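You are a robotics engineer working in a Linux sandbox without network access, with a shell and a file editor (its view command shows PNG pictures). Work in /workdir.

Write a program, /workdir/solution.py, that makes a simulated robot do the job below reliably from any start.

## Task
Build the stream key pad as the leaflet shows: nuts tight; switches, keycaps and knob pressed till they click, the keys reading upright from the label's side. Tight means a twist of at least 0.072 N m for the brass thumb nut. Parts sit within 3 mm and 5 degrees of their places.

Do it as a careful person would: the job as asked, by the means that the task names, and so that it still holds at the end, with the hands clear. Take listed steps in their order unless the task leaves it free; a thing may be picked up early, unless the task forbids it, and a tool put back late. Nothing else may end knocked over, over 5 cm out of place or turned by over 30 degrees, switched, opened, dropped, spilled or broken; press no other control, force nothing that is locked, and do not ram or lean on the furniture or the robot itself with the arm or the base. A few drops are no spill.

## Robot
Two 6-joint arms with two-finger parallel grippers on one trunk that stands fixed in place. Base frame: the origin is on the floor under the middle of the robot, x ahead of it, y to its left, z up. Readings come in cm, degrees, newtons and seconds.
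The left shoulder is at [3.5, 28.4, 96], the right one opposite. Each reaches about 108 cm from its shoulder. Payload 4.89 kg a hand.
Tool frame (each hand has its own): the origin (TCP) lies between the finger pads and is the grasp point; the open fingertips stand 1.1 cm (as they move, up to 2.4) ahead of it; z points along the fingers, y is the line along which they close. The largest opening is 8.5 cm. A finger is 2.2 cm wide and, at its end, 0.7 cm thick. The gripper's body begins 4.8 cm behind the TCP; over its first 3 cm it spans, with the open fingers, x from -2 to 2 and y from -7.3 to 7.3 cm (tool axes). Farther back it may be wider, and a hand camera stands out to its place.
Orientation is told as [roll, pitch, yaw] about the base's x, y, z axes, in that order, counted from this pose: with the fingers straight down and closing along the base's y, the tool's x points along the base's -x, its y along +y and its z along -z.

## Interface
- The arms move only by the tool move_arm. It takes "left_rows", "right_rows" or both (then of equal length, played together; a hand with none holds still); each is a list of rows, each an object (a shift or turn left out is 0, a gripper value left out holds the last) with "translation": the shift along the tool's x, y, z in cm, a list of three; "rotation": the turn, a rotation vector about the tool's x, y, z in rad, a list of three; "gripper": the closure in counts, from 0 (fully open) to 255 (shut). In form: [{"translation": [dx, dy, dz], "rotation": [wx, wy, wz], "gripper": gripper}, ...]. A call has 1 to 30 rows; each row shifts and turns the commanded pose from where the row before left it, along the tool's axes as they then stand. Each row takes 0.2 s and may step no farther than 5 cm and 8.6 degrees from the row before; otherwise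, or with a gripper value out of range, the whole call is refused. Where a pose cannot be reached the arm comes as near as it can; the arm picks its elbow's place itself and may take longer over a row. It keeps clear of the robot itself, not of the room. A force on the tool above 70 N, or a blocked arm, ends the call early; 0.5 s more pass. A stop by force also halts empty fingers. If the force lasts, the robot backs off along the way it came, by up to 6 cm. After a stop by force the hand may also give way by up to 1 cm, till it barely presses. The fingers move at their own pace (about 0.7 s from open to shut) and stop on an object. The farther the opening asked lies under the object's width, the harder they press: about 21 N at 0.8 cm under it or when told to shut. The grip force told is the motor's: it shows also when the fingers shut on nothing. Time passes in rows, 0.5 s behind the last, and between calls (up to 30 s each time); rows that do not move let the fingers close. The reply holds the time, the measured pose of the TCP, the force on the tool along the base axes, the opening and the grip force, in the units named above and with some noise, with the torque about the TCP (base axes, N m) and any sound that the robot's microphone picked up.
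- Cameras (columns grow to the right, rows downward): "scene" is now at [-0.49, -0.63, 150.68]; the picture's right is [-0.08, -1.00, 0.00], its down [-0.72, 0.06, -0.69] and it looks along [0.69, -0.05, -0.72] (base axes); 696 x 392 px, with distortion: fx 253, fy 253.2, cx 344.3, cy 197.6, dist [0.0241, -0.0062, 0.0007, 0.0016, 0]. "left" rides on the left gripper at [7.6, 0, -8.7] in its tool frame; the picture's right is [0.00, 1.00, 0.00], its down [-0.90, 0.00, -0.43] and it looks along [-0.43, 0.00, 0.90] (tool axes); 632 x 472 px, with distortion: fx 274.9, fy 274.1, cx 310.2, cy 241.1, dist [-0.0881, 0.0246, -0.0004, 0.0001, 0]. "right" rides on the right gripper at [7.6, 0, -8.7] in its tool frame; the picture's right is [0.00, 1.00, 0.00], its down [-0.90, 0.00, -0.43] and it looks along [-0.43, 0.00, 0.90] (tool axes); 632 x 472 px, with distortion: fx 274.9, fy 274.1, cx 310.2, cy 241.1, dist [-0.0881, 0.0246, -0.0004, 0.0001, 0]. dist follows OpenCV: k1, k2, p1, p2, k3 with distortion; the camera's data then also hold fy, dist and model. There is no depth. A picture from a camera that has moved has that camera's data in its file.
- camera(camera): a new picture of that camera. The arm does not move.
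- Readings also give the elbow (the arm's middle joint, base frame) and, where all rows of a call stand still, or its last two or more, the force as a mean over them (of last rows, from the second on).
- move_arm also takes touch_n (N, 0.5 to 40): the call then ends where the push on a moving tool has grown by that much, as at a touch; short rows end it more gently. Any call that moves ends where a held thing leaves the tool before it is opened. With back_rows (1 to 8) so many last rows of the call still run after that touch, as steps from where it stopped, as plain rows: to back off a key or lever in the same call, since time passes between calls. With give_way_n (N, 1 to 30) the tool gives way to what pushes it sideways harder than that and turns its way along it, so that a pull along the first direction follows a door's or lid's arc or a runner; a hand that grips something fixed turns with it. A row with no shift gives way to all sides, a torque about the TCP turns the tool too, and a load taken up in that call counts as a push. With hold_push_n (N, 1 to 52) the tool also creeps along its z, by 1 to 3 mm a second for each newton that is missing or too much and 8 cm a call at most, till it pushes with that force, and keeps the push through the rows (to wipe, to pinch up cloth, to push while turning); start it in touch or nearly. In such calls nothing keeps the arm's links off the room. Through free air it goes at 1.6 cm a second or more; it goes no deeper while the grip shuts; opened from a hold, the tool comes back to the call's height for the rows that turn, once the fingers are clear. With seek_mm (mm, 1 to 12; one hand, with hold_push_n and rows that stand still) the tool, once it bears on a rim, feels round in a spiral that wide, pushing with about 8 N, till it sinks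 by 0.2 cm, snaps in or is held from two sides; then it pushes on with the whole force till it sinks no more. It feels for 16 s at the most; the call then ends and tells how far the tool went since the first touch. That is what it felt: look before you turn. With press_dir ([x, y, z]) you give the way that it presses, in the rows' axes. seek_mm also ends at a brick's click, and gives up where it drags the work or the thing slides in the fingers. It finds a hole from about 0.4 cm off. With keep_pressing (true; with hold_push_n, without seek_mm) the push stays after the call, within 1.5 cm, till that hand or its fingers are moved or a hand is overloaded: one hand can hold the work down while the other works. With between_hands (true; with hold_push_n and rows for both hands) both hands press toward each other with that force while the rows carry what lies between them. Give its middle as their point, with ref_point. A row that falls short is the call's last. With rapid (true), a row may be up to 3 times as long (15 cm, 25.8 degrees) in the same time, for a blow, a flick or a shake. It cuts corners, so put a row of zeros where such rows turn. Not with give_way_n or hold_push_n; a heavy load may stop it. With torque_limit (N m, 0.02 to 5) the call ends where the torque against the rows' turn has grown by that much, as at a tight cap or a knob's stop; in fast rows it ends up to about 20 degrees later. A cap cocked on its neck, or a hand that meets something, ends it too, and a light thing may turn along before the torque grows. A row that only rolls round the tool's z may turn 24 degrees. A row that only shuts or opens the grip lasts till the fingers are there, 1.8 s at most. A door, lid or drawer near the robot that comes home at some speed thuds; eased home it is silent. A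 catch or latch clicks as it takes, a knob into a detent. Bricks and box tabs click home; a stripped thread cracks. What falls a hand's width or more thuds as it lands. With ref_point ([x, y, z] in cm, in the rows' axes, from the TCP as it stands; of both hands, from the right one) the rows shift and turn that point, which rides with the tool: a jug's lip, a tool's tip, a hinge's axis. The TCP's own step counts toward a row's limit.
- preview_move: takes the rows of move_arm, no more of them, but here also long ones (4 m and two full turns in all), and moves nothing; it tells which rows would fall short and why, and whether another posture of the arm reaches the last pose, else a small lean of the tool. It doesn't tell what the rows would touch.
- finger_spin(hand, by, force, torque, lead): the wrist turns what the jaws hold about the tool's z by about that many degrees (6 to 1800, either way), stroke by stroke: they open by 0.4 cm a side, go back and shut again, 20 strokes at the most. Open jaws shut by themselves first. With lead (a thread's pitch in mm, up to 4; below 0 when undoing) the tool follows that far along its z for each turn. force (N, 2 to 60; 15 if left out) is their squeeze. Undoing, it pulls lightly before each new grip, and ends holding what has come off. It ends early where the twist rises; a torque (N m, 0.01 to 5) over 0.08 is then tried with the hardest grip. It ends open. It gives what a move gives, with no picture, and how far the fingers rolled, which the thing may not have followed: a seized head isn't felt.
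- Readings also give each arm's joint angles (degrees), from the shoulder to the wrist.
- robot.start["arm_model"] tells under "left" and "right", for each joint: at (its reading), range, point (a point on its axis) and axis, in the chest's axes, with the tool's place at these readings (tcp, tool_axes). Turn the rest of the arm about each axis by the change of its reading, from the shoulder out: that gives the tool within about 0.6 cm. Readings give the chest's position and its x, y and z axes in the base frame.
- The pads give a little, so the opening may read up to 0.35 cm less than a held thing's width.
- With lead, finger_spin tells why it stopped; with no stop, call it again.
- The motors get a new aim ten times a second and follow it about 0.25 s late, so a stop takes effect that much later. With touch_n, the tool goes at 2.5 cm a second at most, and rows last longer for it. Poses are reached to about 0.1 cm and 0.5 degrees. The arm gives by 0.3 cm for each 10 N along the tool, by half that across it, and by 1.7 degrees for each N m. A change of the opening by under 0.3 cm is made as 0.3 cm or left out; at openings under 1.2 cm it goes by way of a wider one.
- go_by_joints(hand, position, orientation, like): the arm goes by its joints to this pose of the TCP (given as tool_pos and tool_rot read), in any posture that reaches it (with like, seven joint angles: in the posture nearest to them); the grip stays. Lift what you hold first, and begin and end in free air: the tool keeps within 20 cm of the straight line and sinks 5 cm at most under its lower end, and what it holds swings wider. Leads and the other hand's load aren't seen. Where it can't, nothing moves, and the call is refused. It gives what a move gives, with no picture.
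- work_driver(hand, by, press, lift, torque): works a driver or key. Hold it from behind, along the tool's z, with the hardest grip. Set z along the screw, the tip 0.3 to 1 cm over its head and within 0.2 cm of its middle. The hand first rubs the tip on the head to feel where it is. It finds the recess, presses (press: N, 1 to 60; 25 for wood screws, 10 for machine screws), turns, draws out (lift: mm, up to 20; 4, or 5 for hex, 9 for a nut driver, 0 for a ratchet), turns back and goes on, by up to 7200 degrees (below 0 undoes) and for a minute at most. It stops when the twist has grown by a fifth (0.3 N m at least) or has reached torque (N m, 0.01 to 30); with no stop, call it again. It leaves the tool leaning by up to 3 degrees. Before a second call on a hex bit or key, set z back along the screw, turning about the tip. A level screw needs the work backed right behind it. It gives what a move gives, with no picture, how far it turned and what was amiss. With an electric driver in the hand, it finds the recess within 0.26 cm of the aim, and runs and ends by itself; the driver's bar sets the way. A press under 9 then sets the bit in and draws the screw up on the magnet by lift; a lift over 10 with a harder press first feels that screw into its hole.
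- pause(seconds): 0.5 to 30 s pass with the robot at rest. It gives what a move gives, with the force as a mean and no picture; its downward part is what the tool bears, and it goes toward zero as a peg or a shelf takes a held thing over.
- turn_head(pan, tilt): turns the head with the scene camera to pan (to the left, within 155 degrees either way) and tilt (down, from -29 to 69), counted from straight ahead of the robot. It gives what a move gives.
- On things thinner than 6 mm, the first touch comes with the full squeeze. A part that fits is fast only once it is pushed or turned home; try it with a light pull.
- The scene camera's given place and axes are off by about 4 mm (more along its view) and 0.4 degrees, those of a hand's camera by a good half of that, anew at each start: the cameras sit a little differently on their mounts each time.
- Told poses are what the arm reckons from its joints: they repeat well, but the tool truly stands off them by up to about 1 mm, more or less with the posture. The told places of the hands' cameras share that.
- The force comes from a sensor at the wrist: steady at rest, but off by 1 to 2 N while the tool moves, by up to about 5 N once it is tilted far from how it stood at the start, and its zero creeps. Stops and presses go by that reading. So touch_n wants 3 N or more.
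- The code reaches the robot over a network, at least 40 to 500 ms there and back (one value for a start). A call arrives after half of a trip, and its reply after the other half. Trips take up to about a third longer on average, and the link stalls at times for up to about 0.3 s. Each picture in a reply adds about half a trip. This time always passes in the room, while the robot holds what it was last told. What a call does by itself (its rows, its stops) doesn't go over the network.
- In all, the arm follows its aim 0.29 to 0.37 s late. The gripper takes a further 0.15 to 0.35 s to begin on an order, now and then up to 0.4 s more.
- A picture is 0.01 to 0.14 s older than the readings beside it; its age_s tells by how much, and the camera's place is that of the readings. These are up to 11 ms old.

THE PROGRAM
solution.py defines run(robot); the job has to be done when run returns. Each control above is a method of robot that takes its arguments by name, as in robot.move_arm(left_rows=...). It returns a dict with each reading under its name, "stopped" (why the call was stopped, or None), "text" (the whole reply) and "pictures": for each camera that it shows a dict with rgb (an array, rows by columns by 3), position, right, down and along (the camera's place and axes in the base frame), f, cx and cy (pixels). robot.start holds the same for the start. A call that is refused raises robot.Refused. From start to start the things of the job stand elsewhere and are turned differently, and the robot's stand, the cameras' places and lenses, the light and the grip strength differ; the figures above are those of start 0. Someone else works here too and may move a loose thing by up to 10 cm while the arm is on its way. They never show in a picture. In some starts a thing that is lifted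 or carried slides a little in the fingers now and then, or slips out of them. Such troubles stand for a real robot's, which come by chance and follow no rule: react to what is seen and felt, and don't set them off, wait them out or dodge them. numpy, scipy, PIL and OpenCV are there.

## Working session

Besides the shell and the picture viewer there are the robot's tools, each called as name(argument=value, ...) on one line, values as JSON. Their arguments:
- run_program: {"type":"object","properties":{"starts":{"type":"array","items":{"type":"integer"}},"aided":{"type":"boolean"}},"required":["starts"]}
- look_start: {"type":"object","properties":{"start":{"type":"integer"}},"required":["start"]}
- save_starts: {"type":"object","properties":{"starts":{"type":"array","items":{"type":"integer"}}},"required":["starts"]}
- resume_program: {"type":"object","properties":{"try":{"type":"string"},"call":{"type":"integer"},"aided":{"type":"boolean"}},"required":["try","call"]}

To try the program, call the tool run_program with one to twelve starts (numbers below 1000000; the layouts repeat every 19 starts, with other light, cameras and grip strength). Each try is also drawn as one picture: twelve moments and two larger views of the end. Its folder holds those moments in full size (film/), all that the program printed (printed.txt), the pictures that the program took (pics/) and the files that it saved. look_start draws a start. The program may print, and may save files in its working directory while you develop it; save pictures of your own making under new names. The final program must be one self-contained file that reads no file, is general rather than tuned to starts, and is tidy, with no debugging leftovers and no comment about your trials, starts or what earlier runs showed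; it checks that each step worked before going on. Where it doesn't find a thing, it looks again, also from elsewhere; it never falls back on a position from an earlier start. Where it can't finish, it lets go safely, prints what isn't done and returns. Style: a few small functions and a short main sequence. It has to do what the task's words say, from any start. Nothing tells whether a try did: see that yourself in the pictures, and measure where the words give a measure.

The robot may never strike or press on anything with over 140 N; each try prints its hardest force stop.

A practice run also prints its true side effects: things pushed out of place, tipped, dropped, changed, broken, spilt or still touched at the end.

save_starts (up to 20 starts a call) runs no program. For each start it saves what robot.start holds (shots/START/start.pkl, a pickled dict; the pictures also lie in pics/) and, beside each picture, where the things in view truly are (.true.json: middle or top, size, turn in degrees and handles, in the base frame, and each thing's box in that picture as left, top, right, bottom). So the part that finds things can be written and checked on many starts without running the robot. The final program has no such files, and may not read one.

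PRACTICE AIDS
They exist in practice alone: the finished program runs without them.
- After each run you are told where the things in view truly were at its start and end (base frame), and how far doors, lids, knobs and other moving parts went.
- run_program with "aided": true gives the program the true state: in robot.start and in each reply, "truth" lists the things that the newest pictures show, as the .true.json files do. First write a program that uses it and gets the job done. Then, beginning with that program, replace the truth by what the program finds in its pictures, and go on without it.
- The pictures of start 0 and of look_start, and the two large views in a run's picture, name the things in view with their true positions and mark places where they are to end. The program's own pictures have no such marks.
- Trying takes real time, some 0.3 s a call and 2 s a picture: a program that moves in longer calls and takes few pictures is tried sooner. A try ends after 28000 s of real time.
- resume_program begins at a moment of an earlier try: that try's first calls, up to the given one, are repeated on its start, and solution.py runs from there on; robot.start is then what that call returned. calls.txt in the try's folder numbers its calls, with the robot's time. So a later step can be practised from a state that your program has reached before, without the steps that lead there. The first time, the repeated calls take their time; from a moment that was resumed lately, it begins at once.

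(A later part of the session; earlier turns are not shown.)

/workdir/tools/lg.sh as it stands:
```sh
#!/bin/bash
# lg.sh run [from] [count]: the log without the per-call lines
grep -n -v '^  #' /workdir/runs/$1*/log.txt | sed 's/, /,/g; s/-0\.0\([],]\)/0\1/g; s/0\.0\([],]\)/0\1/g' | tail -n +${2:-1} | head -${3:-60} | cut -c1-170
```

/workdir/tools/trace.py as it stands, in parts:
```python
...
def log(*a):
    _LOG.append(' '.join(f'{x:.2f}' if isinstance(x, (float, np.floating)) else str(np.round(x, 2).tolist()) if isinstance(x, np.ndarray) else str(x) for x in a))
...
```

View /workdir/scratch/a.png

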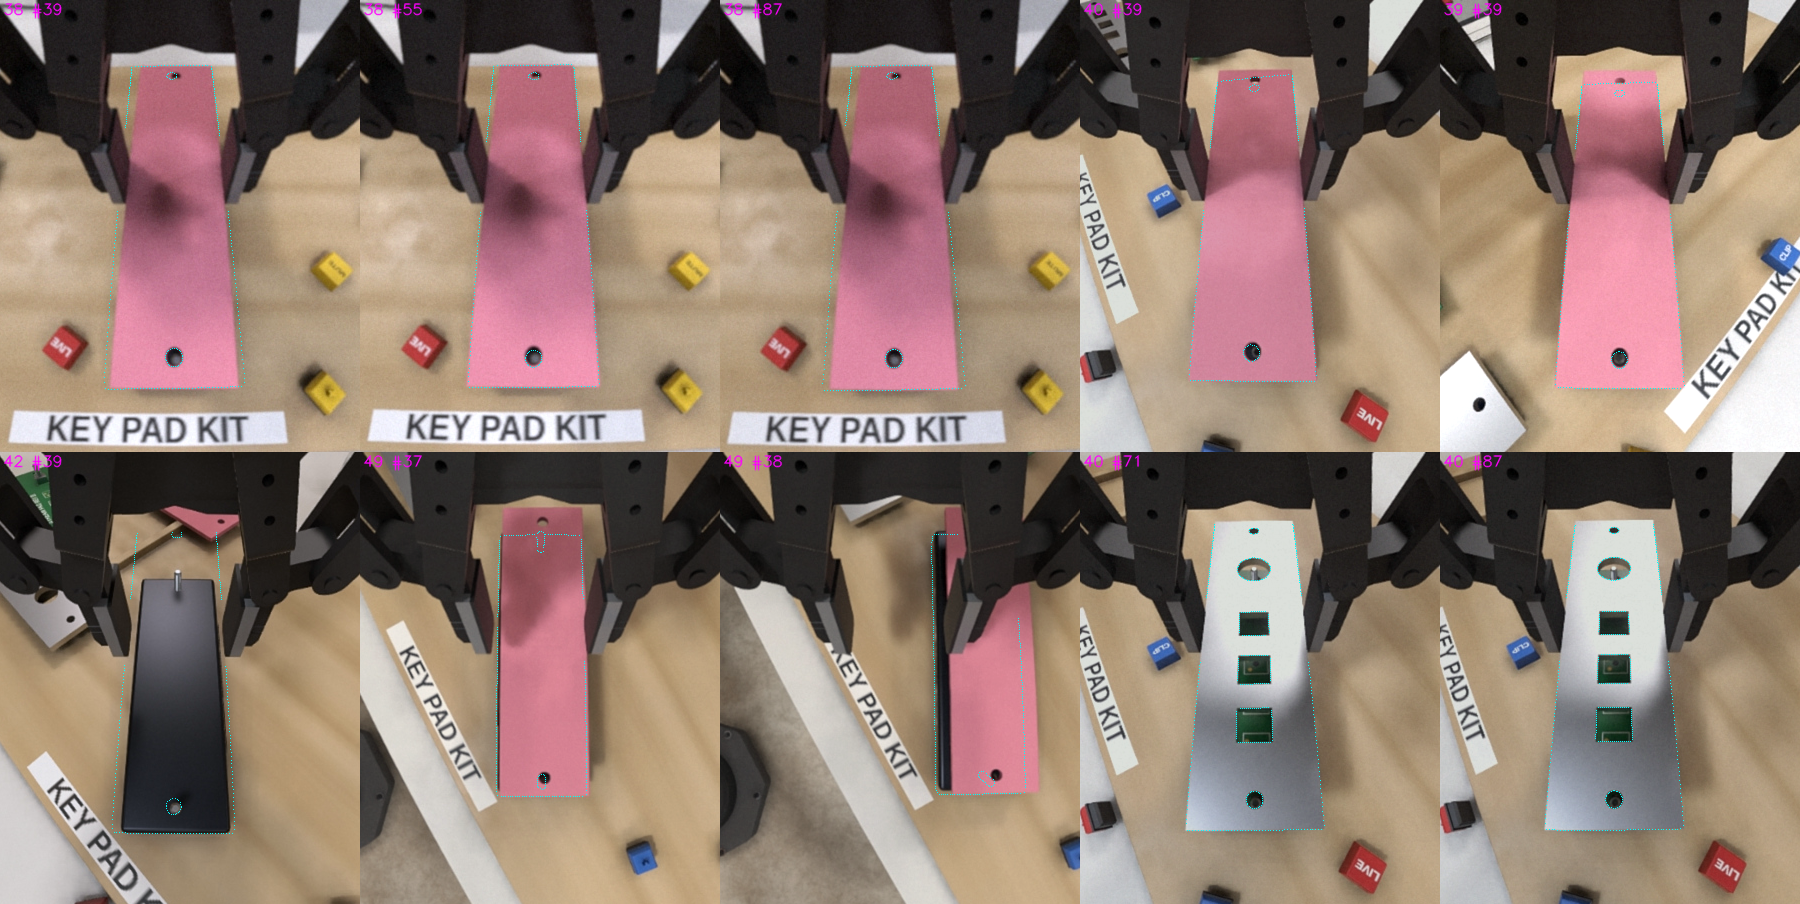

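```bash
cd /workdir && cat > tools/seg.sh <<'E'
#!/bin/bash
# seg.sh run pattern nth count
f=$(ls -d /workdir/runs/$1*)/log.txt
n=$(grep -n -E "$2" $f | sed -n "$(($3+1))p" | cut -d: -f1)
tail -n +$n $f | grep -v ' shot ' | head -$4 | sed "s/the commanded pose is now the measured one//; s/stopped in row/row/; s/'//g; s/, /,/g" | cut -c1-${5:-175}
E
chmod +x tools/seg.sh; tools/seg.sh 011_start42 '^grasp foam' 0 14; tools/seg.sh 011_start49 '^grasp foam' 0 14; for s in 38 39 40 53; do tools/seg.sh 011_start$s '^grasp foam' 0 9 | tail -4; done
```

```text
grasp foam left [89.53,9.5,73.5] y-90.2 t0.0 cost 0.77 open 6.16 turn 0 [-0.0,0.0,2.01,-0.0,-0.0,-0.0]
  #94 177.5 l  [89.46,9.44,80.22] [0.0,0.0,-90.0] F[0.2,-0.3,0.5] Tz0.01 w6.24 0.0 
  #95 179.1 l  [89.45,9.42,77.45] [0.0,0.0,-90.0] F[0.0,0.3,0.5] Tz0.02 w6.24 0.0 
  #96 181.2 l {touch_n: 4} [89.43,9.45,75.48] [0.0,0.0,-90.0] F[0.3,0.3,0.7] Tz0.02 w6.24 0.1 
  #97 182.8 l  [89.43,9.44,75.51] [0.0,0.0,-90.0] F[0.4,0.2,1.0] Tz-0.02 w4.33 3.6 
  #98 183.9 l  [89.43,9.44,75.51] [0.0,0.0,-90.0] F[0.1,0.4,0.8] Tz0.02 w4.33 2.9 
  #99 185.5 l  [89.47,9.43,80.21] [0.0,0.0,-90.0] F[0.0,0.5,-0.6] Tz0.01 w4.51 0.0 row 4 (left hand): the held thing left the tool; 
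  #100 186.8 l  [89.45,9.43,80.35] [0.0,0.0,-90.0] F[0.1,0.3,-0.5] Tz0.0 w4.51 0.1 
  #101 191.6 l  [71.91,-3.11,80.35] [0.1,-0.3,45.1] F[0.3,0.5,-0.3] Tz0.01 w4.51 0.1 
  #103 193.8 l  [79.03,-10.15,80.29] [0.1,0.2,45.5] F[-0.2,0.4,-0.2] Tz0.01 w4.51 0.1 
track [0.18,0.02,-0.09,0.0,0.0,0.01] 0.94
  #105 195.9 l  [75.58,-6.48,80.31] [-0.1,0.1,45.5] F[0.6,-0.4,0.1] Tz0.0 w4.51 0.0 
held [0.09,0.07,-0.64,0.19,-4.24,-0.12] 0.32 4.51
TROUBLE the foam has slipped in the fingers
grasp foam left [93.34,11.0,73.51] y89.0 t0.0 cost 4.48 open 5.56 turn 180 [0.62,-0.0,1.9,0.0,20.0,0.0]
  #94 192.7 l  [93.31,13.44,80.3] [0.1,20.0,89.0] F[-0.2,0.2,0.2] Tz0.02 w5.64 0.0 
  #95 194.4 l  [93.38,12.36,77.25] [0.1,20.0,88.9] F[0.4,0.0,0.2] Tz0.02 w5.64 0.1 
  #96 196.7 l {touch_n: 4} [93.38,11.68,75.38] [0.1,20.0,88.9] F[1.0,-0.3,-0.7] Tz-0.03 w5.64 0.1 
  #97 198.9 l  [93.38,11.71,75.43] [0.0,20.0,88.9] F[1.1,0.2,0.6] Tz-0.03 w4.27 3.9 
  #98 200.2 l  [93.38,11.7,75.43] [0.1,20.0,88.9] F[1.2,-0.4,0.6] Tz-0.03 w4.27 3.3 
  #99 202.1 l  [93.33,11.7,80.28] [0.0,20.0,88.9] F[0.4,0.5,-0.3] Tz-0.03 w4.27 3.2 
  #100 204.5 l  [77.83,-8.83,80.28] [-0.1,19.8,60.6] F[0.7,0.6,-0.6] Tz-0.01 w4.39 0.1 row 7 (left hand): the held thing left the tool; 
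  #101 206.1 l  [77.77,-8.71,80.28] [0.0,19.9,60.2] F[0.5,0.3,-0.5] Tz-0.01 w4.39 0.0 
  #103 208.5 l  [73.42,-6.31,80.35] [0.2,20.1,60.3] F[0.5,-0.4,-0.4] Tz-0.03 w4.39 0.1 
track [0.28,0.09,0.03,0.0,-0.0,-0.22] 0.24
TROUBLE the pad has moved
  #105 211.8 l  [93.32,11.69,80.26] [0.1,20.2,88.8] F[0.2,0.4,0.1] Tz0.0 w4.39 0.1 
  #106 213.6 l  [93.31,11.7,77.39] [0.0,20.2,88.7] F[0.0,0.5,0.7] Tz0.03 w4.39 0.1 
  #98 161.1 l  [84.07,20.14,75.36] [0.1,0.0,-89.9] F[0.4,-0.5,0.9] Tz0.0 w4.32 3.5 
  #99 162.7 l  [84.07,20.13,80.21] [0.1,0.0,-89.9] F[0.5,0.3,-0.2] Tz-0.01 w4.28 2.9 
  #100 166.0 l  [71.89,3.1,80.23] [-0.2,-0.1,-0.1] F[0.2,0.5,-0.2] Tz0.0 w4.28 3.3 
  #102 168.0 l  [71.92,-6.93,80.28] [0.3,0.0,-0.1] F[0.1,0.6,-0.2] Tz-0.01 w4.28 3.2 
  #97 168.5 l  [89.57,24.39,75.62] [-0.1,-0.3,-90.0] F[0.2,-0.3,2.2] Tz0.02 w4.4 2.5 
  #98 170.2 l  [89.57,24.37,80.31] [-0.1,-0.3,-90.0] F[0.1,-0.7,0.1] Tz0.01 w4.4 2.0 
  #99 172.4 l  [79.18,8.84,80.19] [-0.2,-0.2,-45.1] F[0.3,0.0,0.5] Tz0.01 w4.4 2.3 
  #101 174.4 l  [72.1,1.82,80.15] [0.1,-0.3,-45.1] F[-0.2,-0.4,0.7] Tz0.01 w4.4 2.5 
  #97 164.1 l  [84.49,29.6,75.62] [0.4,0.1,89.3] F[0.6,0.4,0.0] Tz0.02 w4.49 1.5 
  #98 165.7 l  [84.54,29.56,80.3] [0.4,0.1,89.3] F[0.0,-0.4,-0.6] Tz-0.01 w4.49 1.7 
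  #99 168.1 l  [66.37,5.47,80.09] [0.6,-0.2,60.4] F[-0.1,0.2,-0.4] Tz0.01 w4.49 1.8 
  #101 170.1 l  [74.98,0.63,80.24] [0.7,-0.2,60.4] F[0.2,0.6,-0.2] Tz0.0 w4.49 2.3 
  #97 194.6 l  [84.96,24.16,75.57] [-0.1,-0.3,-91.1] F[-0.6,-0.2,2.6] Tz0.01 w4.47 2.9 
  #98 196.4 l  [84.98,24.18,80.21] [-0.1,-0.3,-91.1] F[-0.4,-0.3,0.1] Tz0.0 w4.44 2.4 
  #99 201.7 l  [75.11,-0.39,80.18] [-0.2,-0.4,59.9] F[-0.4,0.5,-0.6] Tz0.01 w4.44 1.9 
  #101 204.2 l  [66.48,4.68,80.27] [-0.2,-0.4,59.8] F[-0.6,-0.4,-0.3] Tz0.02 w4.44 2.2 
```

```bash
cd /workdir && for s in 39 40 42 53; do echo == $s; tools/lg.sh 011_start$s 1 400 | sed -n '/grasp red switch/,$p' | grep -v '  small' | grep -v 'not where' | cut -d: -f2- | sed 's/ cost.*turn/ turn/' | cut -c1-75 | head -48; done | awk '{printf "%s%s", $0, (/^(grasp|track|held|down|pushed|clicked|sought|sits)/ ? " | " : "\n")}' | cut -c1-620;  python3 tools/at.py 4 262,215,358,311 5 011_start39:^held:5:0 011_start39:^held:6:0 011_start42:^held:7:0 011_start53:^held:5:0 011_start40:^held:7:0 011_start42:^held:8:0 011_start42:^held:9:0 011_start42:^held:10:0 011_start42:^held:11:0 011_start42:^held:12:0
```

```text
== 39
grasp red switch right [79.04,-25.8,72.7] y-169.2 t0.0 turn 180 [0,0,3.01,0 | track [0.05,-0.13,0.02,0,0,-0.16] 0.71 | held [-0.08,-0.06,0,-0.03,0.15,-0.23] 0.46 1.45 | down [0,0,-0.08,0.2,0,0.13] | pushed 0.06 | clicked True -0.02 | sits red switch [0.05,-0.02,0,-0.61,5.47,-0.61] 0.68 | grasp blue switch right [66.25,-23.2,72.71] y78.6 t0.0 turn 90 [0,0,3.01,0, | track [-0.09,0.02,0.03,0,0,0.12] 0.86 | held [0.04,-0.19,0,-0.68,-0.02,-1.63] 0.37 1.45 | TROUBLE the blue switch has slipped in the fingers
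grasp blue switch right [74.01,-5.11,72.72] y105.4 t0.0 turn 90 [0,0,3.01,0 | track [0.01,0,0.04,0,0,-0.01] 0.84 | held [0.1,-0.06,0,-0.16,0.14,0.2] 0.42 1.48 | down [-0.01,0.04,-0.07,-0.1,0.1,0.15] | pushed 0.02 | clicked True -0.10 | sits blue switch [0.05,-0.18,-0.11,-14.16,0.47,-0.99] 0.63 | TROUBLE the blue switch does not sit right
real 3261
== 40
grasp red switch left [59.58,0.38,73.01] y-4.5 t113.2 turn None [-2.44,0.06 | grasp red switch right [76.51,-3.15,72.68] y-30.0 t0.0 turn 270 [0,0,3.01,0 | track [0.03,0,-0.02,0,0,-0.16] 0.82 | held [-0.05,0,-0.01,1.74,0.65,0.07] 0.61 1.50 | down [-0.03,0.01,-0.37,0,0.1,-0.15] | pushed 0.17 | clicked True 0.03 | sits red switch [0.01,0.21,-0.02,12.54,-0.7,-0.35] 0.51 | TROUBLE the red switch does not sit right
real 3501
== 42
grasp red switch right [72.55,-21.68,72.73] y135.8 t0.0 turn 90 [0,0,3.01,0 | track [-0.01,-0.04,-0.05,0,0,-0.27] 0.83 | held [0,0,0,0,0,0] 0.00 0.57 | TROUBLE the red switch has slipped in the fingers
grasp red switch right [72.15,-18.44,73.62] y125.6 t101.2 turn None [-2.65, | grasp red switch right [81.23,-12.26,73.59] y-152.9 t100.3 turn None [-0.11 | grasp red switch right [81.59,-12.56,72.76] y-150.6 t0.0 turn 180 [0,0,3.01 | track [0.01,0,0,0,0,0.04] 0.88 | held [-0.15,-0.02,0,-0.38,-1.66,0.98] 0.55 1.47 | TROUBLE the red switch has slipped in the fingers
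grasp red switch right [81.57,-12.53,72.76] y-164.8 t0.0 turn 180 [0,0,3.01 | track [-0.01,-0.01,-0.02,0,0,-0.05] 0.83 | held [-0.08,0.01,0,0.45,-1.54,-1.61] 0.40 1.45 | TROUBLE the red switch has slipped in the fingers
grasp red switch right [81.48,-12.5,72.77] y-165.3 t0.0 turn 180 [0,0,3.01, | track [0.02,0.01,0.02,0,0,0.05] 0.83 | held [-0.08,-0.02,0,-0.6,-1.58,0.6] 0.37 1.47 | TROUBLE the red switch has slipped in the fingers
grasp red switch right [81.5,-12.46,72.8] y-165.1 t0.0 turn 180 [0,0,3.01,0 | track [-0.01,0.02,-0.02,0,0,0] 0.86 | held [0.03,0,0,0.01,1.03,0.05] 0.54 0.67 | down [-0.05,-0.04,0.12,-0.2,0,0.12] | pushed -0.12 | clicked False -0.13 | sits red switch [-0.21,0.02,0.17,-1.77,14.67,0.83] 0.35 | TROUBLE the red switch does not sit right
grasp red switch right [74.28,-15.11,72.79] y22.2 t0.0 turn 90 [0,0,3.01,0, | track [-0.11,-0.04,0.01,0,0,-0.05] 0.66 | held [0.01,-0.05,0,2.56,0.3,4.33] 0.38 1.47 | TROUBLE the red switch has slipped in the fingers
grasp red switch right [81.51,-12.49,72.78] y-165.7 t0.0 turn 180 [0,0,3.01 | track [-0.01,0.02,-0.02,0,0,0.03] 0.61 | held [-0.14,-0.02,0,-0.42,-0.7,0.74] 0.56 1.47 | down [-0.02,0.04,-0.42,-0.1,-0.2,-0.16] | pushed 0.41 | sought [-0.21,0.3,-0.06,0.6,-0.31,-1.06] | clicked True -0.04 | sits red switch [-0.26,-0.21,-0.05,-1.0,13.68,1.29] 0.56 | TROUBLE the red switch does not sit right
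real 3709
== 53
grasp red switch right [58.13,-18.24,73.39] y-8.6 t141.7 turn None [-2.05,0 | grasp red switch left [80.82,2.57,73.64] y-150.1 t102.8 turn None [-0.01,2. | grasp red switch left [81.23,2.22,72.69] y148.2 t0.0 turn 0 [0,0,3.01,0,0,1 | track [-0.03,-0.03,0.01,0,0,-0.03] 0.94 | held [0.02,0.03,0,0.67,-0.32,-0.38] 0.75 1.45 | down [0,-0.04,-0.4,0,0.1,-0.26] | pushed 0.14 | clicked True 0.04 | sits red switch [-0.22,0.07,-0.04,0.08,12.89,0.04] 0.66 | TROUBLE the red switch does not sit right
real 3466
```

View /workdir/scratch/a.png

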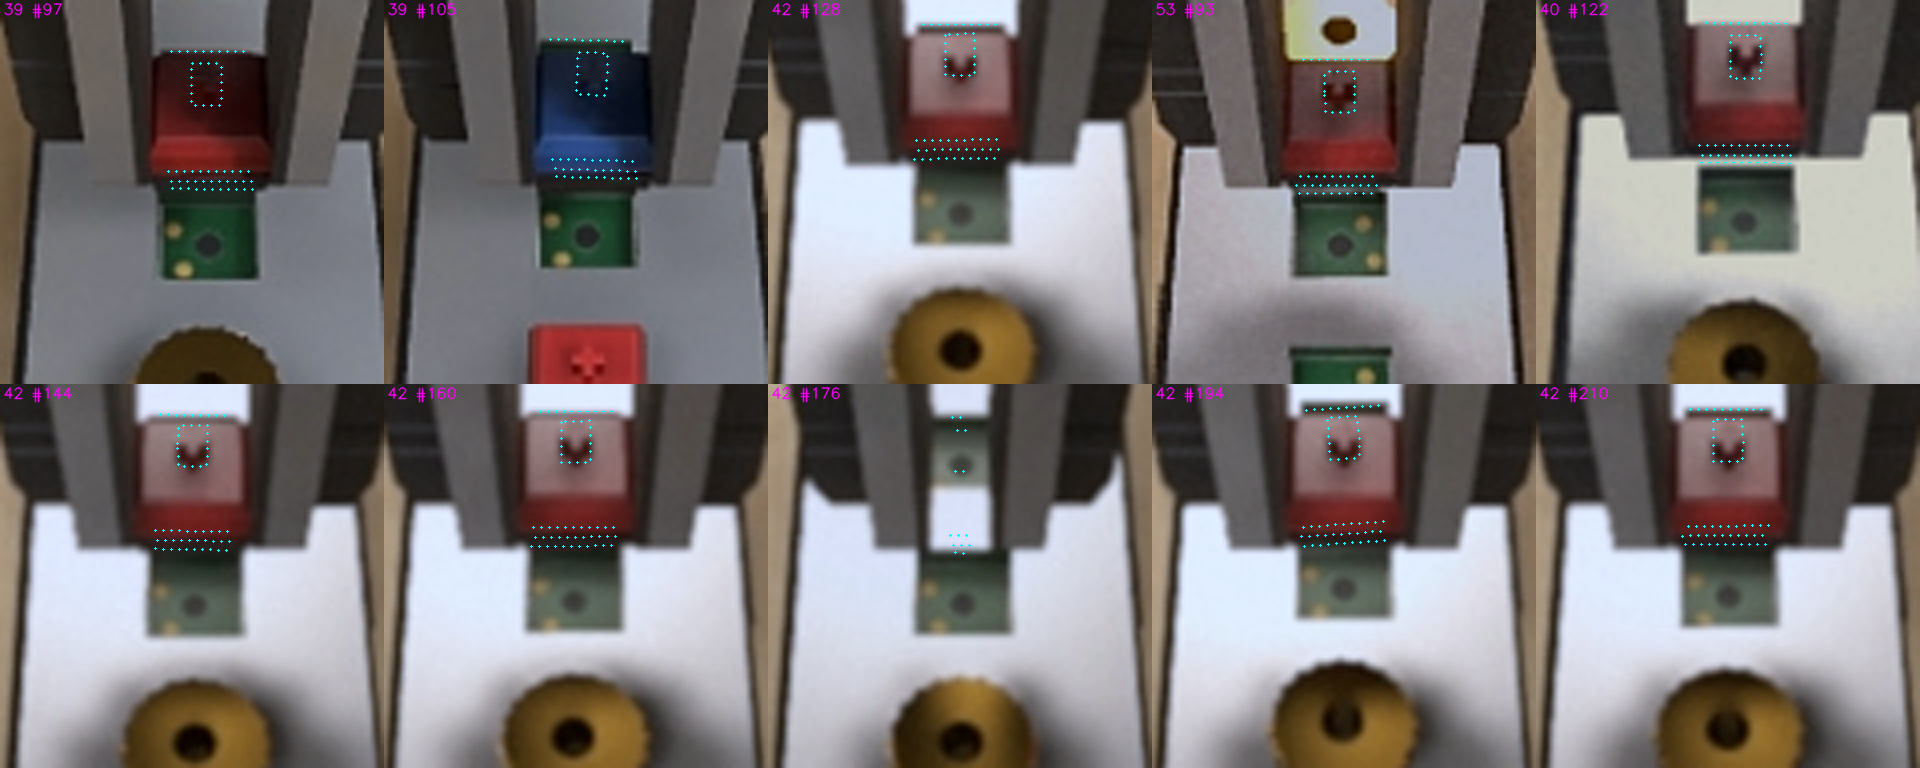

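```bash
cd /workdir; wc -l src/*.py; cat src/a_head.py src/b_models.py src/c_vision.py
```

```text
   77 src/a_head.py
   93 src/b_models.py
  189 src/c_vision.py
  225 src/d_find.py
  123 src/e_hand.py
   45 src/f_look.py
  117 src/g_bench.py
  129 src/h_plan.py
  303 src/i_job.py
 1301 total
"""Builds the stream key pad: base, foam, circuit board, plate, nuts, switches, keycaps, knob.

Lengths are in cm and angles in degrees. A pose is a 4 x 4 matrix; a part's origin is the middle of its
underside, with x to the right and y to the back as one sees the finished pad from the label's side.
"""
from collections import namedtuple
from itertools import product

import cv2
import numpy as np
from scipy.optimize import least_squares
from scipy.spatial.distance import cdist
from scipy.spatial.transform import Rotation


class Failed(Exception):
    """A step did not work."""


# ---------------------------------------------------------------- geometry

def pose(at=(0, 0, 0), yaw=0.0, pitch=0.0, roll=0.0):
    T = np.eye(4)
    T[:3, :3] = Rotation.from_euler('xyz', [roll, pitch, yaw], degrees=True).as_matrix()
    T[:3, 3] = at
    return T


def twist(d):
    """The pose that shifts by d[:3] and turns by the rotation vector d[3:] (rad)."""
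    T = pose(d[:3])
    T[:3, :3] = Rotation.from_rotvec(d[3:6]).as_matrix()
    return T


def untwist(T):
    return np.r_[T[:3, 3], Rotation.from_matrix(T[:3, :3]).as_rotvec()]


def apply(T, points):
    return np.asarray(points, float) @ T[:3, :3].T + T[:3, 3]


def wrap(angle, period=360):
    return (angle + period / 2) % period - period / 2


def yaw_of(T):
    return np.degrees(np.arctan2(T[1, 0], T[0, 0]))


def tilt_of(T):
    return np.degrees(np.arccos(np.clip(T[2, 2], -1, 1)))


def rectangle(length, width, z, x=0.0):
    return np.array([[x + a * length / 2, b * width / 2, z] for a, b in ((1, 1), (-1, 1), (-1, -1), (1, -1))])


def circle(diameter, z, x=0.0):
    a = np.linspace(0, 2 * np.pi, 24, endpoint=False)
    return np.c_[x + diameter / 2 * np.cos(a), diameter / 2 * np.sin(a), np.full(24, z)]


def block(length, width, z0, z1, x=0.0):
    return np.r_[rectangle(length, width, z0, x), rectangle(length, width, z1, x)]


def drum(diameter, z0, z1, x=0.0):
    return np.r_[circle(diameter, z0, x), circle(diameter, z1, x)]


def taper(*levels):
    return np.concatenate([rectangle(width, width, z) for width, z in levels])


inv, norm = np.linalg.inv, np.linalg.norm


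# ---------------------------------------------------------------- the kit and the hand

TABLE, BOARD, HOVER = 72.0, 72.7, 80.3  # heights of the table, the kit board and a hand that carries something
STUDS, KEYS, SHAFT = (-7.4, 7.4), {'red': -4.6, 'blue': -2.1, 'yellow': 0.4}, 4.1
BASE_TOP, PLATE_TOP, STUD_TOP = 1.4, 2.45, 3.0

Shape = namedtuple('Shape', 'solids rims', defaults=[()])  # convex solids, and loops drawn on top faces
Part = namedtuple('Part', 'kind colour seat')  # the seat is its place on the finished pad


def stud_holes(diameter, z):
    return [circle(diameter, z, x) for x in STUDS]


SHAPES = {
    'kit board': Shape([block(60, 30, -0.7, 0)]),
    'rails': Shape([block(0.8, 22, 0, 0.8, x) + (0, 1.5, 0) for x in (-16, -25)]),
    'base': Shape([np.r_[block(17.17, 5.27, 0.4, 1.26), block(16.89, 5.55, 0.4, 1.26), block(16.89, 5.27, 0.26, BASE_TOP)]]
                  + [drum(0.45, BASE_TOP, STUD_TOP, x) for x in STUDS]),
    'foam': Shape([block(16.76, 4.76, 0, 0.4)], stud_holes(0.6, 0.4)),
    'circuit board': Shape([block(16.76, 4.76, 0, 0.16), block(1.15, 1.15, 0.16, 0.8, SHAFT), drum(0.6, 0.8, 1.8, SHAFT)],
                           stud_holes(0.63, 0.16)),
    'plate': Shape([block(16.8, 4.8, 0, 0.5)], stud_holes(0.59, 0.5) + [circle(1.8, 0.5, SHAFT)]
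                   + [rectangle(1.41, 1.41, 0.5, x) for x in KEYS.values()]),
    'nut': Shape([np.r_[drum(1.85, 0.47, 1.18), drum(1.69, 0.41, 1.27)], drum(1.25, 0, 0.41)], [circle(0.52, 1.27)]),
    'switch': Shape([taper((1.36, 0.56), (1.48, 0.7), (1.48, 0.95), (1.22, 1.18)), taper((0.34, 1.18), (0.34, 1.53)),
                     taper((1.13, 0), (1.34, 0.13), (1.34, 0.5)), taper((1.56, 0.5), (1.56, 0.56))]),
    'keycap': Shape([taper((1.73, 0), (1.57, 0.87), (1.44, 0.95))]),
    'knob': Shape([np.r_[drum(2.14, 0, 1.52), circle(2.02, 1.66)]], [circle(1.82, 1.66)]),
}
SYMMETRY = {'base': 180, 'foam': 180, 'circuit board': 360, 'plate': 360, 'nut': 0, 'switch': 90, 'keycap': 360, 'knob': 0}

# width between the fingers, height of the grip's middle, how far the fingertips go past it, how far under the width they shut
Grip = namedtuple('Grip', 'width middle depth squeeze')
GRIPS = {'base': Grip(5.55, 0.9, 0.4, 1.5), 'foam': Grip(4.76, 0.2, 0.3, 0.35), 'circuit board': Grip(4.76, 0.08, 0.33, 0.8),
         'plate': Grip(4.8, 0.25, 0.25, 0.8), 'nut': Grip(1.85, 0.85, 0.6, 0.9), 'switch': Grip(1.5, 0.8, 0.2, 0.9),
         'keycap': Grip(1.72, 0.45, 0.3, 0.9), 'knob': Grip(2.14, 0.8, 0.5, 0.9)}

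BASE = Part('base', 'dark', (0, 0, 0))
LAYERS = [Part('foam', 'pink', (0, 0, BASE_TOP)), Part('circuit board', 'green', (0, 0, 1.77)), Part('plate', 'grey', (0, 0, 1.95))]
NUTS = [Part('nut', 'brass', (x, 0, PLATE_TOP)) for x in STUDS]
SWITCHES = [Part('switch', colour, (x, 0, 1.96)) for colour, x in KEYS.items()]
KEYCAPS = [Part('keycap', colour, (x, 0, 3.12)) for colour, x in KEYS.items()]
KNOB = Part('knob', 'dark', (SHAFT, 0, 2.85))

LEGENDS = {  # the pen strokes of LIVE, CLIP and MUTE, as x, y, x, y, ... in tenths of a millimetre
    'red': [(-57, 16, -57, -15, -36, -15), (-26, 17, -26, -17), (-12, 17, 3, -16, 18, 17),
            (55, 15, 32, 15, 32, -15, 55, -15), (32, 0, 52, 0)],
    'blue': [(-33, 9, -45, 16, -57, 9, -57, -9, -45, -16, -33, -9), (-20, 17, -20, -15, 0, -15), (10, 17, 10, -17),
             (26, -17, 26, 15, 46, 15, 52, 6, 46, -2, 26, -2)],
    'yellow': [(-58, -13, -58, 13, -46, -12, -34, 13, -34, -13), (-21, 13, -21, -8, -11, -13, -1, -8, -1, 13),
               (7, 12, 28, 12), (17, 12, 17, -13), (56, 12, 37, 12, 37, -12, 56, -12), (37, 0, 54, 0)],
}

DOWN = pose(pitch=180)
MOUNT = np.array([[0, -0.9028, -0.4301, 7.562], [1, 0, 0, 0], [0, -0.4301, 0.9028, -8.717], [0, 0, 0, 1]])


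def corners(kind):
    return np.concatenate(SHAPES[kind].solids)


def title(part):
    return f'{part.colour} {part.kind}' if part.colour in KEYS else part.kind


def is_long(part):
    return np.ptp(corners(part.kind)[:, 0]) > 10


def fingertip(opening):
    """How far the fingertips stand ahead of the TCP."""
    return np.sqrt(5.715 ** 2 - (opening / 2 - 0.55) ** 2) - 3.305


def hand_solids(opening):
    """Pads, links and body of a gripper, in its tool frame."""
    y, z = opening / 2, fingertip(opening)
    pad = [(1.1, y, z), (1.1, y + 0.75, z), (1.1, y, z - 3.8), (1.1, y + 1.4, z - 2.6), (1.1, y + 1.4, z - 3.8)]
    link = [(1.95, y + 0.2, z - 4.3), (1.95, y + 0.9, z - 3.5), (1.4, y + 3.1, z - 4.5), (1.4, y + 3.6, z - 5.5),
            (1.95, 0.5, -8.0), (1.0, 5.0 + y / 2, -7.5)]
    solids = [np.array([(a * px, side * py, pz) for px, py, pz in part for a in (1, -1)])
              for part in (pad, link) for side in (1, -1)]
    return solids + [np.r_[block(4.0, 4.0, -8.0, -5.2), block(6.5, 7.5, -8.0, -7.0)]]


def hand_points(opening):
    """Points all over a gripper and its camera, in the tool frame."""
    solids = hand_solids(opening) + [block(5, 6, -12, -7, MOUNT[0, 3])]
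    return np.concatenate([s[i] + part * (s[j] - s[i]) for s in solids for i, j in [np.triu_indices(len(s), 1)]
                           for part in np.linspace(0, 1, 5)])


# ---------------------------------------------------------------- pictures and model fitting

class View:
    """A picture of a hand's camera. `hidden` marks what the hand, or what it holds, covers."""

    def __init__(self, picture, opening, mount_error, gain):
        self.rgb = (picture['rgb'] * gain).astype(np.float32)
        self.focal = np.array([picture['f'], picture['fy']])
        self.centre = np.array([picture['cx'], picture['cy']])
        self.dist = np.array(picture['dist'], float)
        self.told = pose(picture['position'])
        self.told[:3, :3] = Rotation.from_matrix(np.c_[picture['right'], picture['down'], picture['along']]).as_matrix()
        self.tool = self.told @ inv(MOUNT)
        self.pose = self.told @ mount_error
        self.hidden = np.zeros(self.rgb.shape[:2], np.uint8)
        self.hide(hand_solids(opening), self.tool)

    def project(self, points):
        c = (np.asarray(points, float) - self.pose[:3, 3]) @ self.pose[:3, :3]
        x, y = np.moveaxis(c[..., :2] / np.maximum(c[..., 2:], 0.3), -1, 0)
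        r = np.minimum(x * x + y * y, 3.0)
        k1, k2, p1, p2 = self.dist[:4]
        k = 1 + r * (k1 + r * k2)
        bent = [x * k + 2 * p1 * x * y + p2 * (r + 2 * x * x), y * k + p1 * (r + 2 * y * y) + 2 * p2 * x * y]
        return np.stack(bent, -1) * self.focal + self.centre

    def rays(self, pixels):
        """Unit directions in the camera's own axes."""
        flat = (np.reshape(pixels, (-1, 1, 2)) - self.centre) / self.focal
        d = np.c_[cv2.undistortPoints(flat, np.eye(3), self.dist)[:, 0], np.ones(len(flat))]
        return d / norm(d, axis=1)[:, None]

    def on_level(self, pixels, z):
        d = self.rays(pixels) @ self.pose[:3, :3].T
        return self.pose[:3, 3] + d * (z - self.pose[2, 3]) / np.minimum(d[:, 2:], -1e-3)

    def sample(self, pixels, image=None):
        u, v = np.moveaxis(pixels.astype(np.float32), -1, 0)
        return cv2.remap(self.rgb if image is None else image, u, v, cv2.INTER_CUBIC, borderMode=cv2.BORDER_REPLICATE)

    def shows(self, pixels):
        size = np.array(self.hidden.shape[::-1])
        at = np.clip(pixels, 0, size - 1).astype(int)
        return ((pixels > 4) & (pixels < size - 5)).all(-1) & (self.hidden[at[..., 1], at[..., 0]] == 0)

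    def hide(self, solids, T):
        for solid in solids:
            hull = cv2.convexHull(self.project(apply(T, solid)).round().astype(np.int32))
            cv2.fillConvexPoly(self.hidden, hull, 1)
            cv2.polylines(self.hidden, [hull], True, 1, 7)


def outline(shape, T, view):
    """Points along the edges of a shape that the view should show, and the edges' directions (part's frame)."""
    def flat(points):
        c = apply(inv(view.pose) @ T, points)
        return c[:, :2] / np.maximum(c[:, 2:], 0.3) * view.focal

    loops = [s[cv2.convexHull(flat(s).astype(np.float32), returnPoints=False).ravel()] for s in shape.solids] + list(shape.rims)
    levels = [(s[:, 2].min() + s[:, 2].max()) / 2 for s in (*shape.solids, *shape.rims)]
    eye = (inv(T) @ view.pose)[2, 3]
    points, directions = [], []
    for loop, level in zip(loops, levels):
        sides = np.roll(loop, -1, 0) - loop
        length = norm(flat(loop + sides) - flat(loop), axis=1)
        ends = np.r_[0, np.cumsum(length)]
        along = np.arange(1, ends[-1], max(2, ends[-1] / 300))
        i = np.searchsorted(ends, along) - 1
        p = loop[i] + ((along - ends[i]) / length[i])[:, None] * sides[i]
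        keep = (length[i] < 8) | (np.minimum(along - ends[i], ends[i + 1] - along) > 1.5)
        for cover, cover_level in zip(loops[:len(shape.solids)], levels):
            if (cover_level - level) * (eye - level) > 0:
                corners = flat(cover)
                d = np.roll(corners, -1, 0) - corners
                out = np.c_[d[:, 1], -d[:, 0]] / (norm(d, axis=1)[:, None] + 1e-9)
                keep &= ((flat(p)[:, None] - corners) * out).sum(2).max(1) > 0.3
        points.append(p[keep])
        directions.append(sides[i][keep] / norm(sides[i][keep], axis=1)[:, None])
    return np.concatenate(points), np.concatenate(directions)


def find_edges(shape, T, view, reach):
    """For each outline point in view: the nearest clear edge in the picture, its normal and its weight."""
    points, directions = outline(shape, T, view)
    seen = view.shows(view.project(apply(T, points)))
    points, directions = points[seen], directions[seen]
    if not len(points):
        return points, np.zeros((0, 2)), np.zeros((0, 2)), np.zeros(0)
    pixels = view.project(apply(T, points))
    along = view.project(apply(T, points + 0.01 * directions)) - pixels
    along /= norm(along, axis=1)[:, None] + 1e-12
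    normal = along[:, ::-1] * [1, -1]
    steps = np.arange(-reach - 1, reach + 1.01, 0.5)
    line = pixels[:, None] + steps[:, None] * normal[:, None]
    colour = sum(view.sample(line + a * along[:, None]) for a in (-1, 0, 1)) / 3
    slope = norm(colour[:, 2:] - colour[:, :-2], axis=2)
    before, here, after, steps = slope[:, :-2], slope[:, 1:-1], slope[:, 2:], steps[2:-2]
    score = (here >= before) * (here > after) * np.sqrt(here) * np.exp(-(steps / reach) ** 2)
    best = np.arange(len(points)), score.argmax(1)
    shift = steps[best[1]] + 0.25 * np.clip((before - after) / np.minimum(before + after - 2 * here, -1e-6), -1, 1)[best]
    weight = (score[best] > 0) * np.clip((here[best] - 4) / 12, 0, 1)
    return points, pixels + shift[:, None] * normal, normal, weight


FREE = (0.5, 0.5, 0.5, 0.2, 0.2, 0.2)
LEVEL = (1, 1, 0.3, 1e-5, 1e-5, 0.2)
PLANAR = (1, 1, 1e-4, 1e-5, 1e-5, 0.2)


def fit(shape, T, views, slack, reaches=(6, 4, 3, 2, 1.5)):
    """Moves a pose, within `slack` (cm and rad, part's axes), onto the pictures' edges.

    Returns it with the share of the outline that lies on an edge."""
    first, stiffness, share = T, 1 / np.square(slack), 0.0
    for reach in reaches:
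        edges = [(view, *find_edges(shape, T, view, reach)) for view in views]
        weight = np.concatenate([e[4] for e in edges])
        if len(weight) < 12:
            return T, 0.0

        def misses(at):
            return np.concatenate([((v.project(apply(at, p)) - found) * n).sum(1) for v, p, found, n, _ in edges])

        miss = misses(T)
        J = np.stack([misses(T @ twist(d)) - miss for d in 1e-4 * np.eye(6)], 1) / 1e-4
        step, drift = np.zeros(6), untwist(inv(first) @ T)
        for width in (reach, reach / 2, reach / 3, reach / 4):
            w = weight / (1 + ((miss + J @ step) / width) ** 2)
            step = -np.linalg.solve((J.T * w) @ J + np.diag(stiffness), (J.T * w) @ miss + stiffness * drift)
        T = T @ twist(step)
        share = np.mean((np.abs(miss + J @ step) < 0.7) * weight)
    return T, share


def level_grid(T, half_x, half_y, step):
    """Points in the x-y plane of a pose, as a picture seen from above with x to the right."""
    x, y = np.meshgrid(np.arange(-half_x, half_x + 1e-6, step), np.arange(half_y, -half_y - 1e-6, -step))
    return apply(T, np.stack([x, y, 0 * x], -1))


def landmarks(view, middle):
    """Small features around a place: where they seem to lie, their rays and their looks."""
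    grid = level_grid(pose(middle), 15, 15, 0.06)
    pixels = view.project(grid)
    grey = cv2.cvtColor(view.sample(pixels).clip(0, 255).astype(np.uint8), cv2.COLOR_RGB2GRAY)
    mask = cv2.erode(view.shows(pixels).astype(np.uint8), np.ones((15, 15)))
    sift = cv2.SIFT_create(600, contrastThreshold=0.015, enable_precise_upscale=True)
    spots = [cv2.KeyPoint(*k.pt, k.size, 0, 0, k.octave) for k in sift.detect(grey, mask) if k.size < 12]
    spots, looks = sift.compute(grey, list({k.pt: k for k in spots}.values()))
    if not spots:
        raise Failed('the camera shows nothing to calibrate on')
    places = grid[0, 0] + np.array([(k.pt[0], -k.pt[1], 0) for k in spots]) * 0.06
    return places, view.rays(view.project(places)), looks


def solve_mount(views, middle):
    """How the camera sits off its told place, from features that several views share."""
    marks, pairs = [landmarks(view, middle) for view in views], []
    for i, (places, rays, looks) in enumerate(marks):
        for j, (other_places, other_rays, other_looks) in enumerate(marks[:i]):
            unlike = cdist(looks, other_looks) + 1e3 * (cdist(places, other_places) > 1.5)
            pairs += [(i, j, rays[a], other_rays[b]) for a, b in enumerate(unlike.argmin(1))
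                      if unlike[a, b] < 200 and unlike[:, b].argmin() == a]
    if len(pairs) < 40:
        raise Failed('too few features to calibrate the camera')
    i, j, a, b = map(np.array, zip(*pairs))
    spread = np.array([0.25] * 3 + [0.005] * 3)

    def misses(error):
        cameras = np.array([view.told @ twist(error) for view in views])
        one, two = (np.einsum('nij,nj->ni', cameras[k, :3, :3], d) for k, d in ((i, a), (j, b)))
        across = np.cross(cameras[i, :3, 3] - cameras[j, :3, 3], two)
        return np.r_[(one * across).sum(1) / norm(across, axis=1) / 0.0015, error / spread]

    error = np.zeros(6)
    for scale in (8, 3, 1):
        error = least_squares(misses, error, loss='cauchy', f_scale=scale, x_scale=spread).x
    return twist(error)


WOOD = (178, 155, 124)


def white_balance(views, middle):
    """The gains that give the kit board's wood its known colour, and so turn the white table grey at 200."""
    pixels = [view.project(level_grid(pose(middle), 7, 10, 0.3)) for view in views]
    return WOOD / np.median(np.concatenate([v.sample(p)[v.shows(p)] for v, p in zip(views, pixels)]), 0)
```

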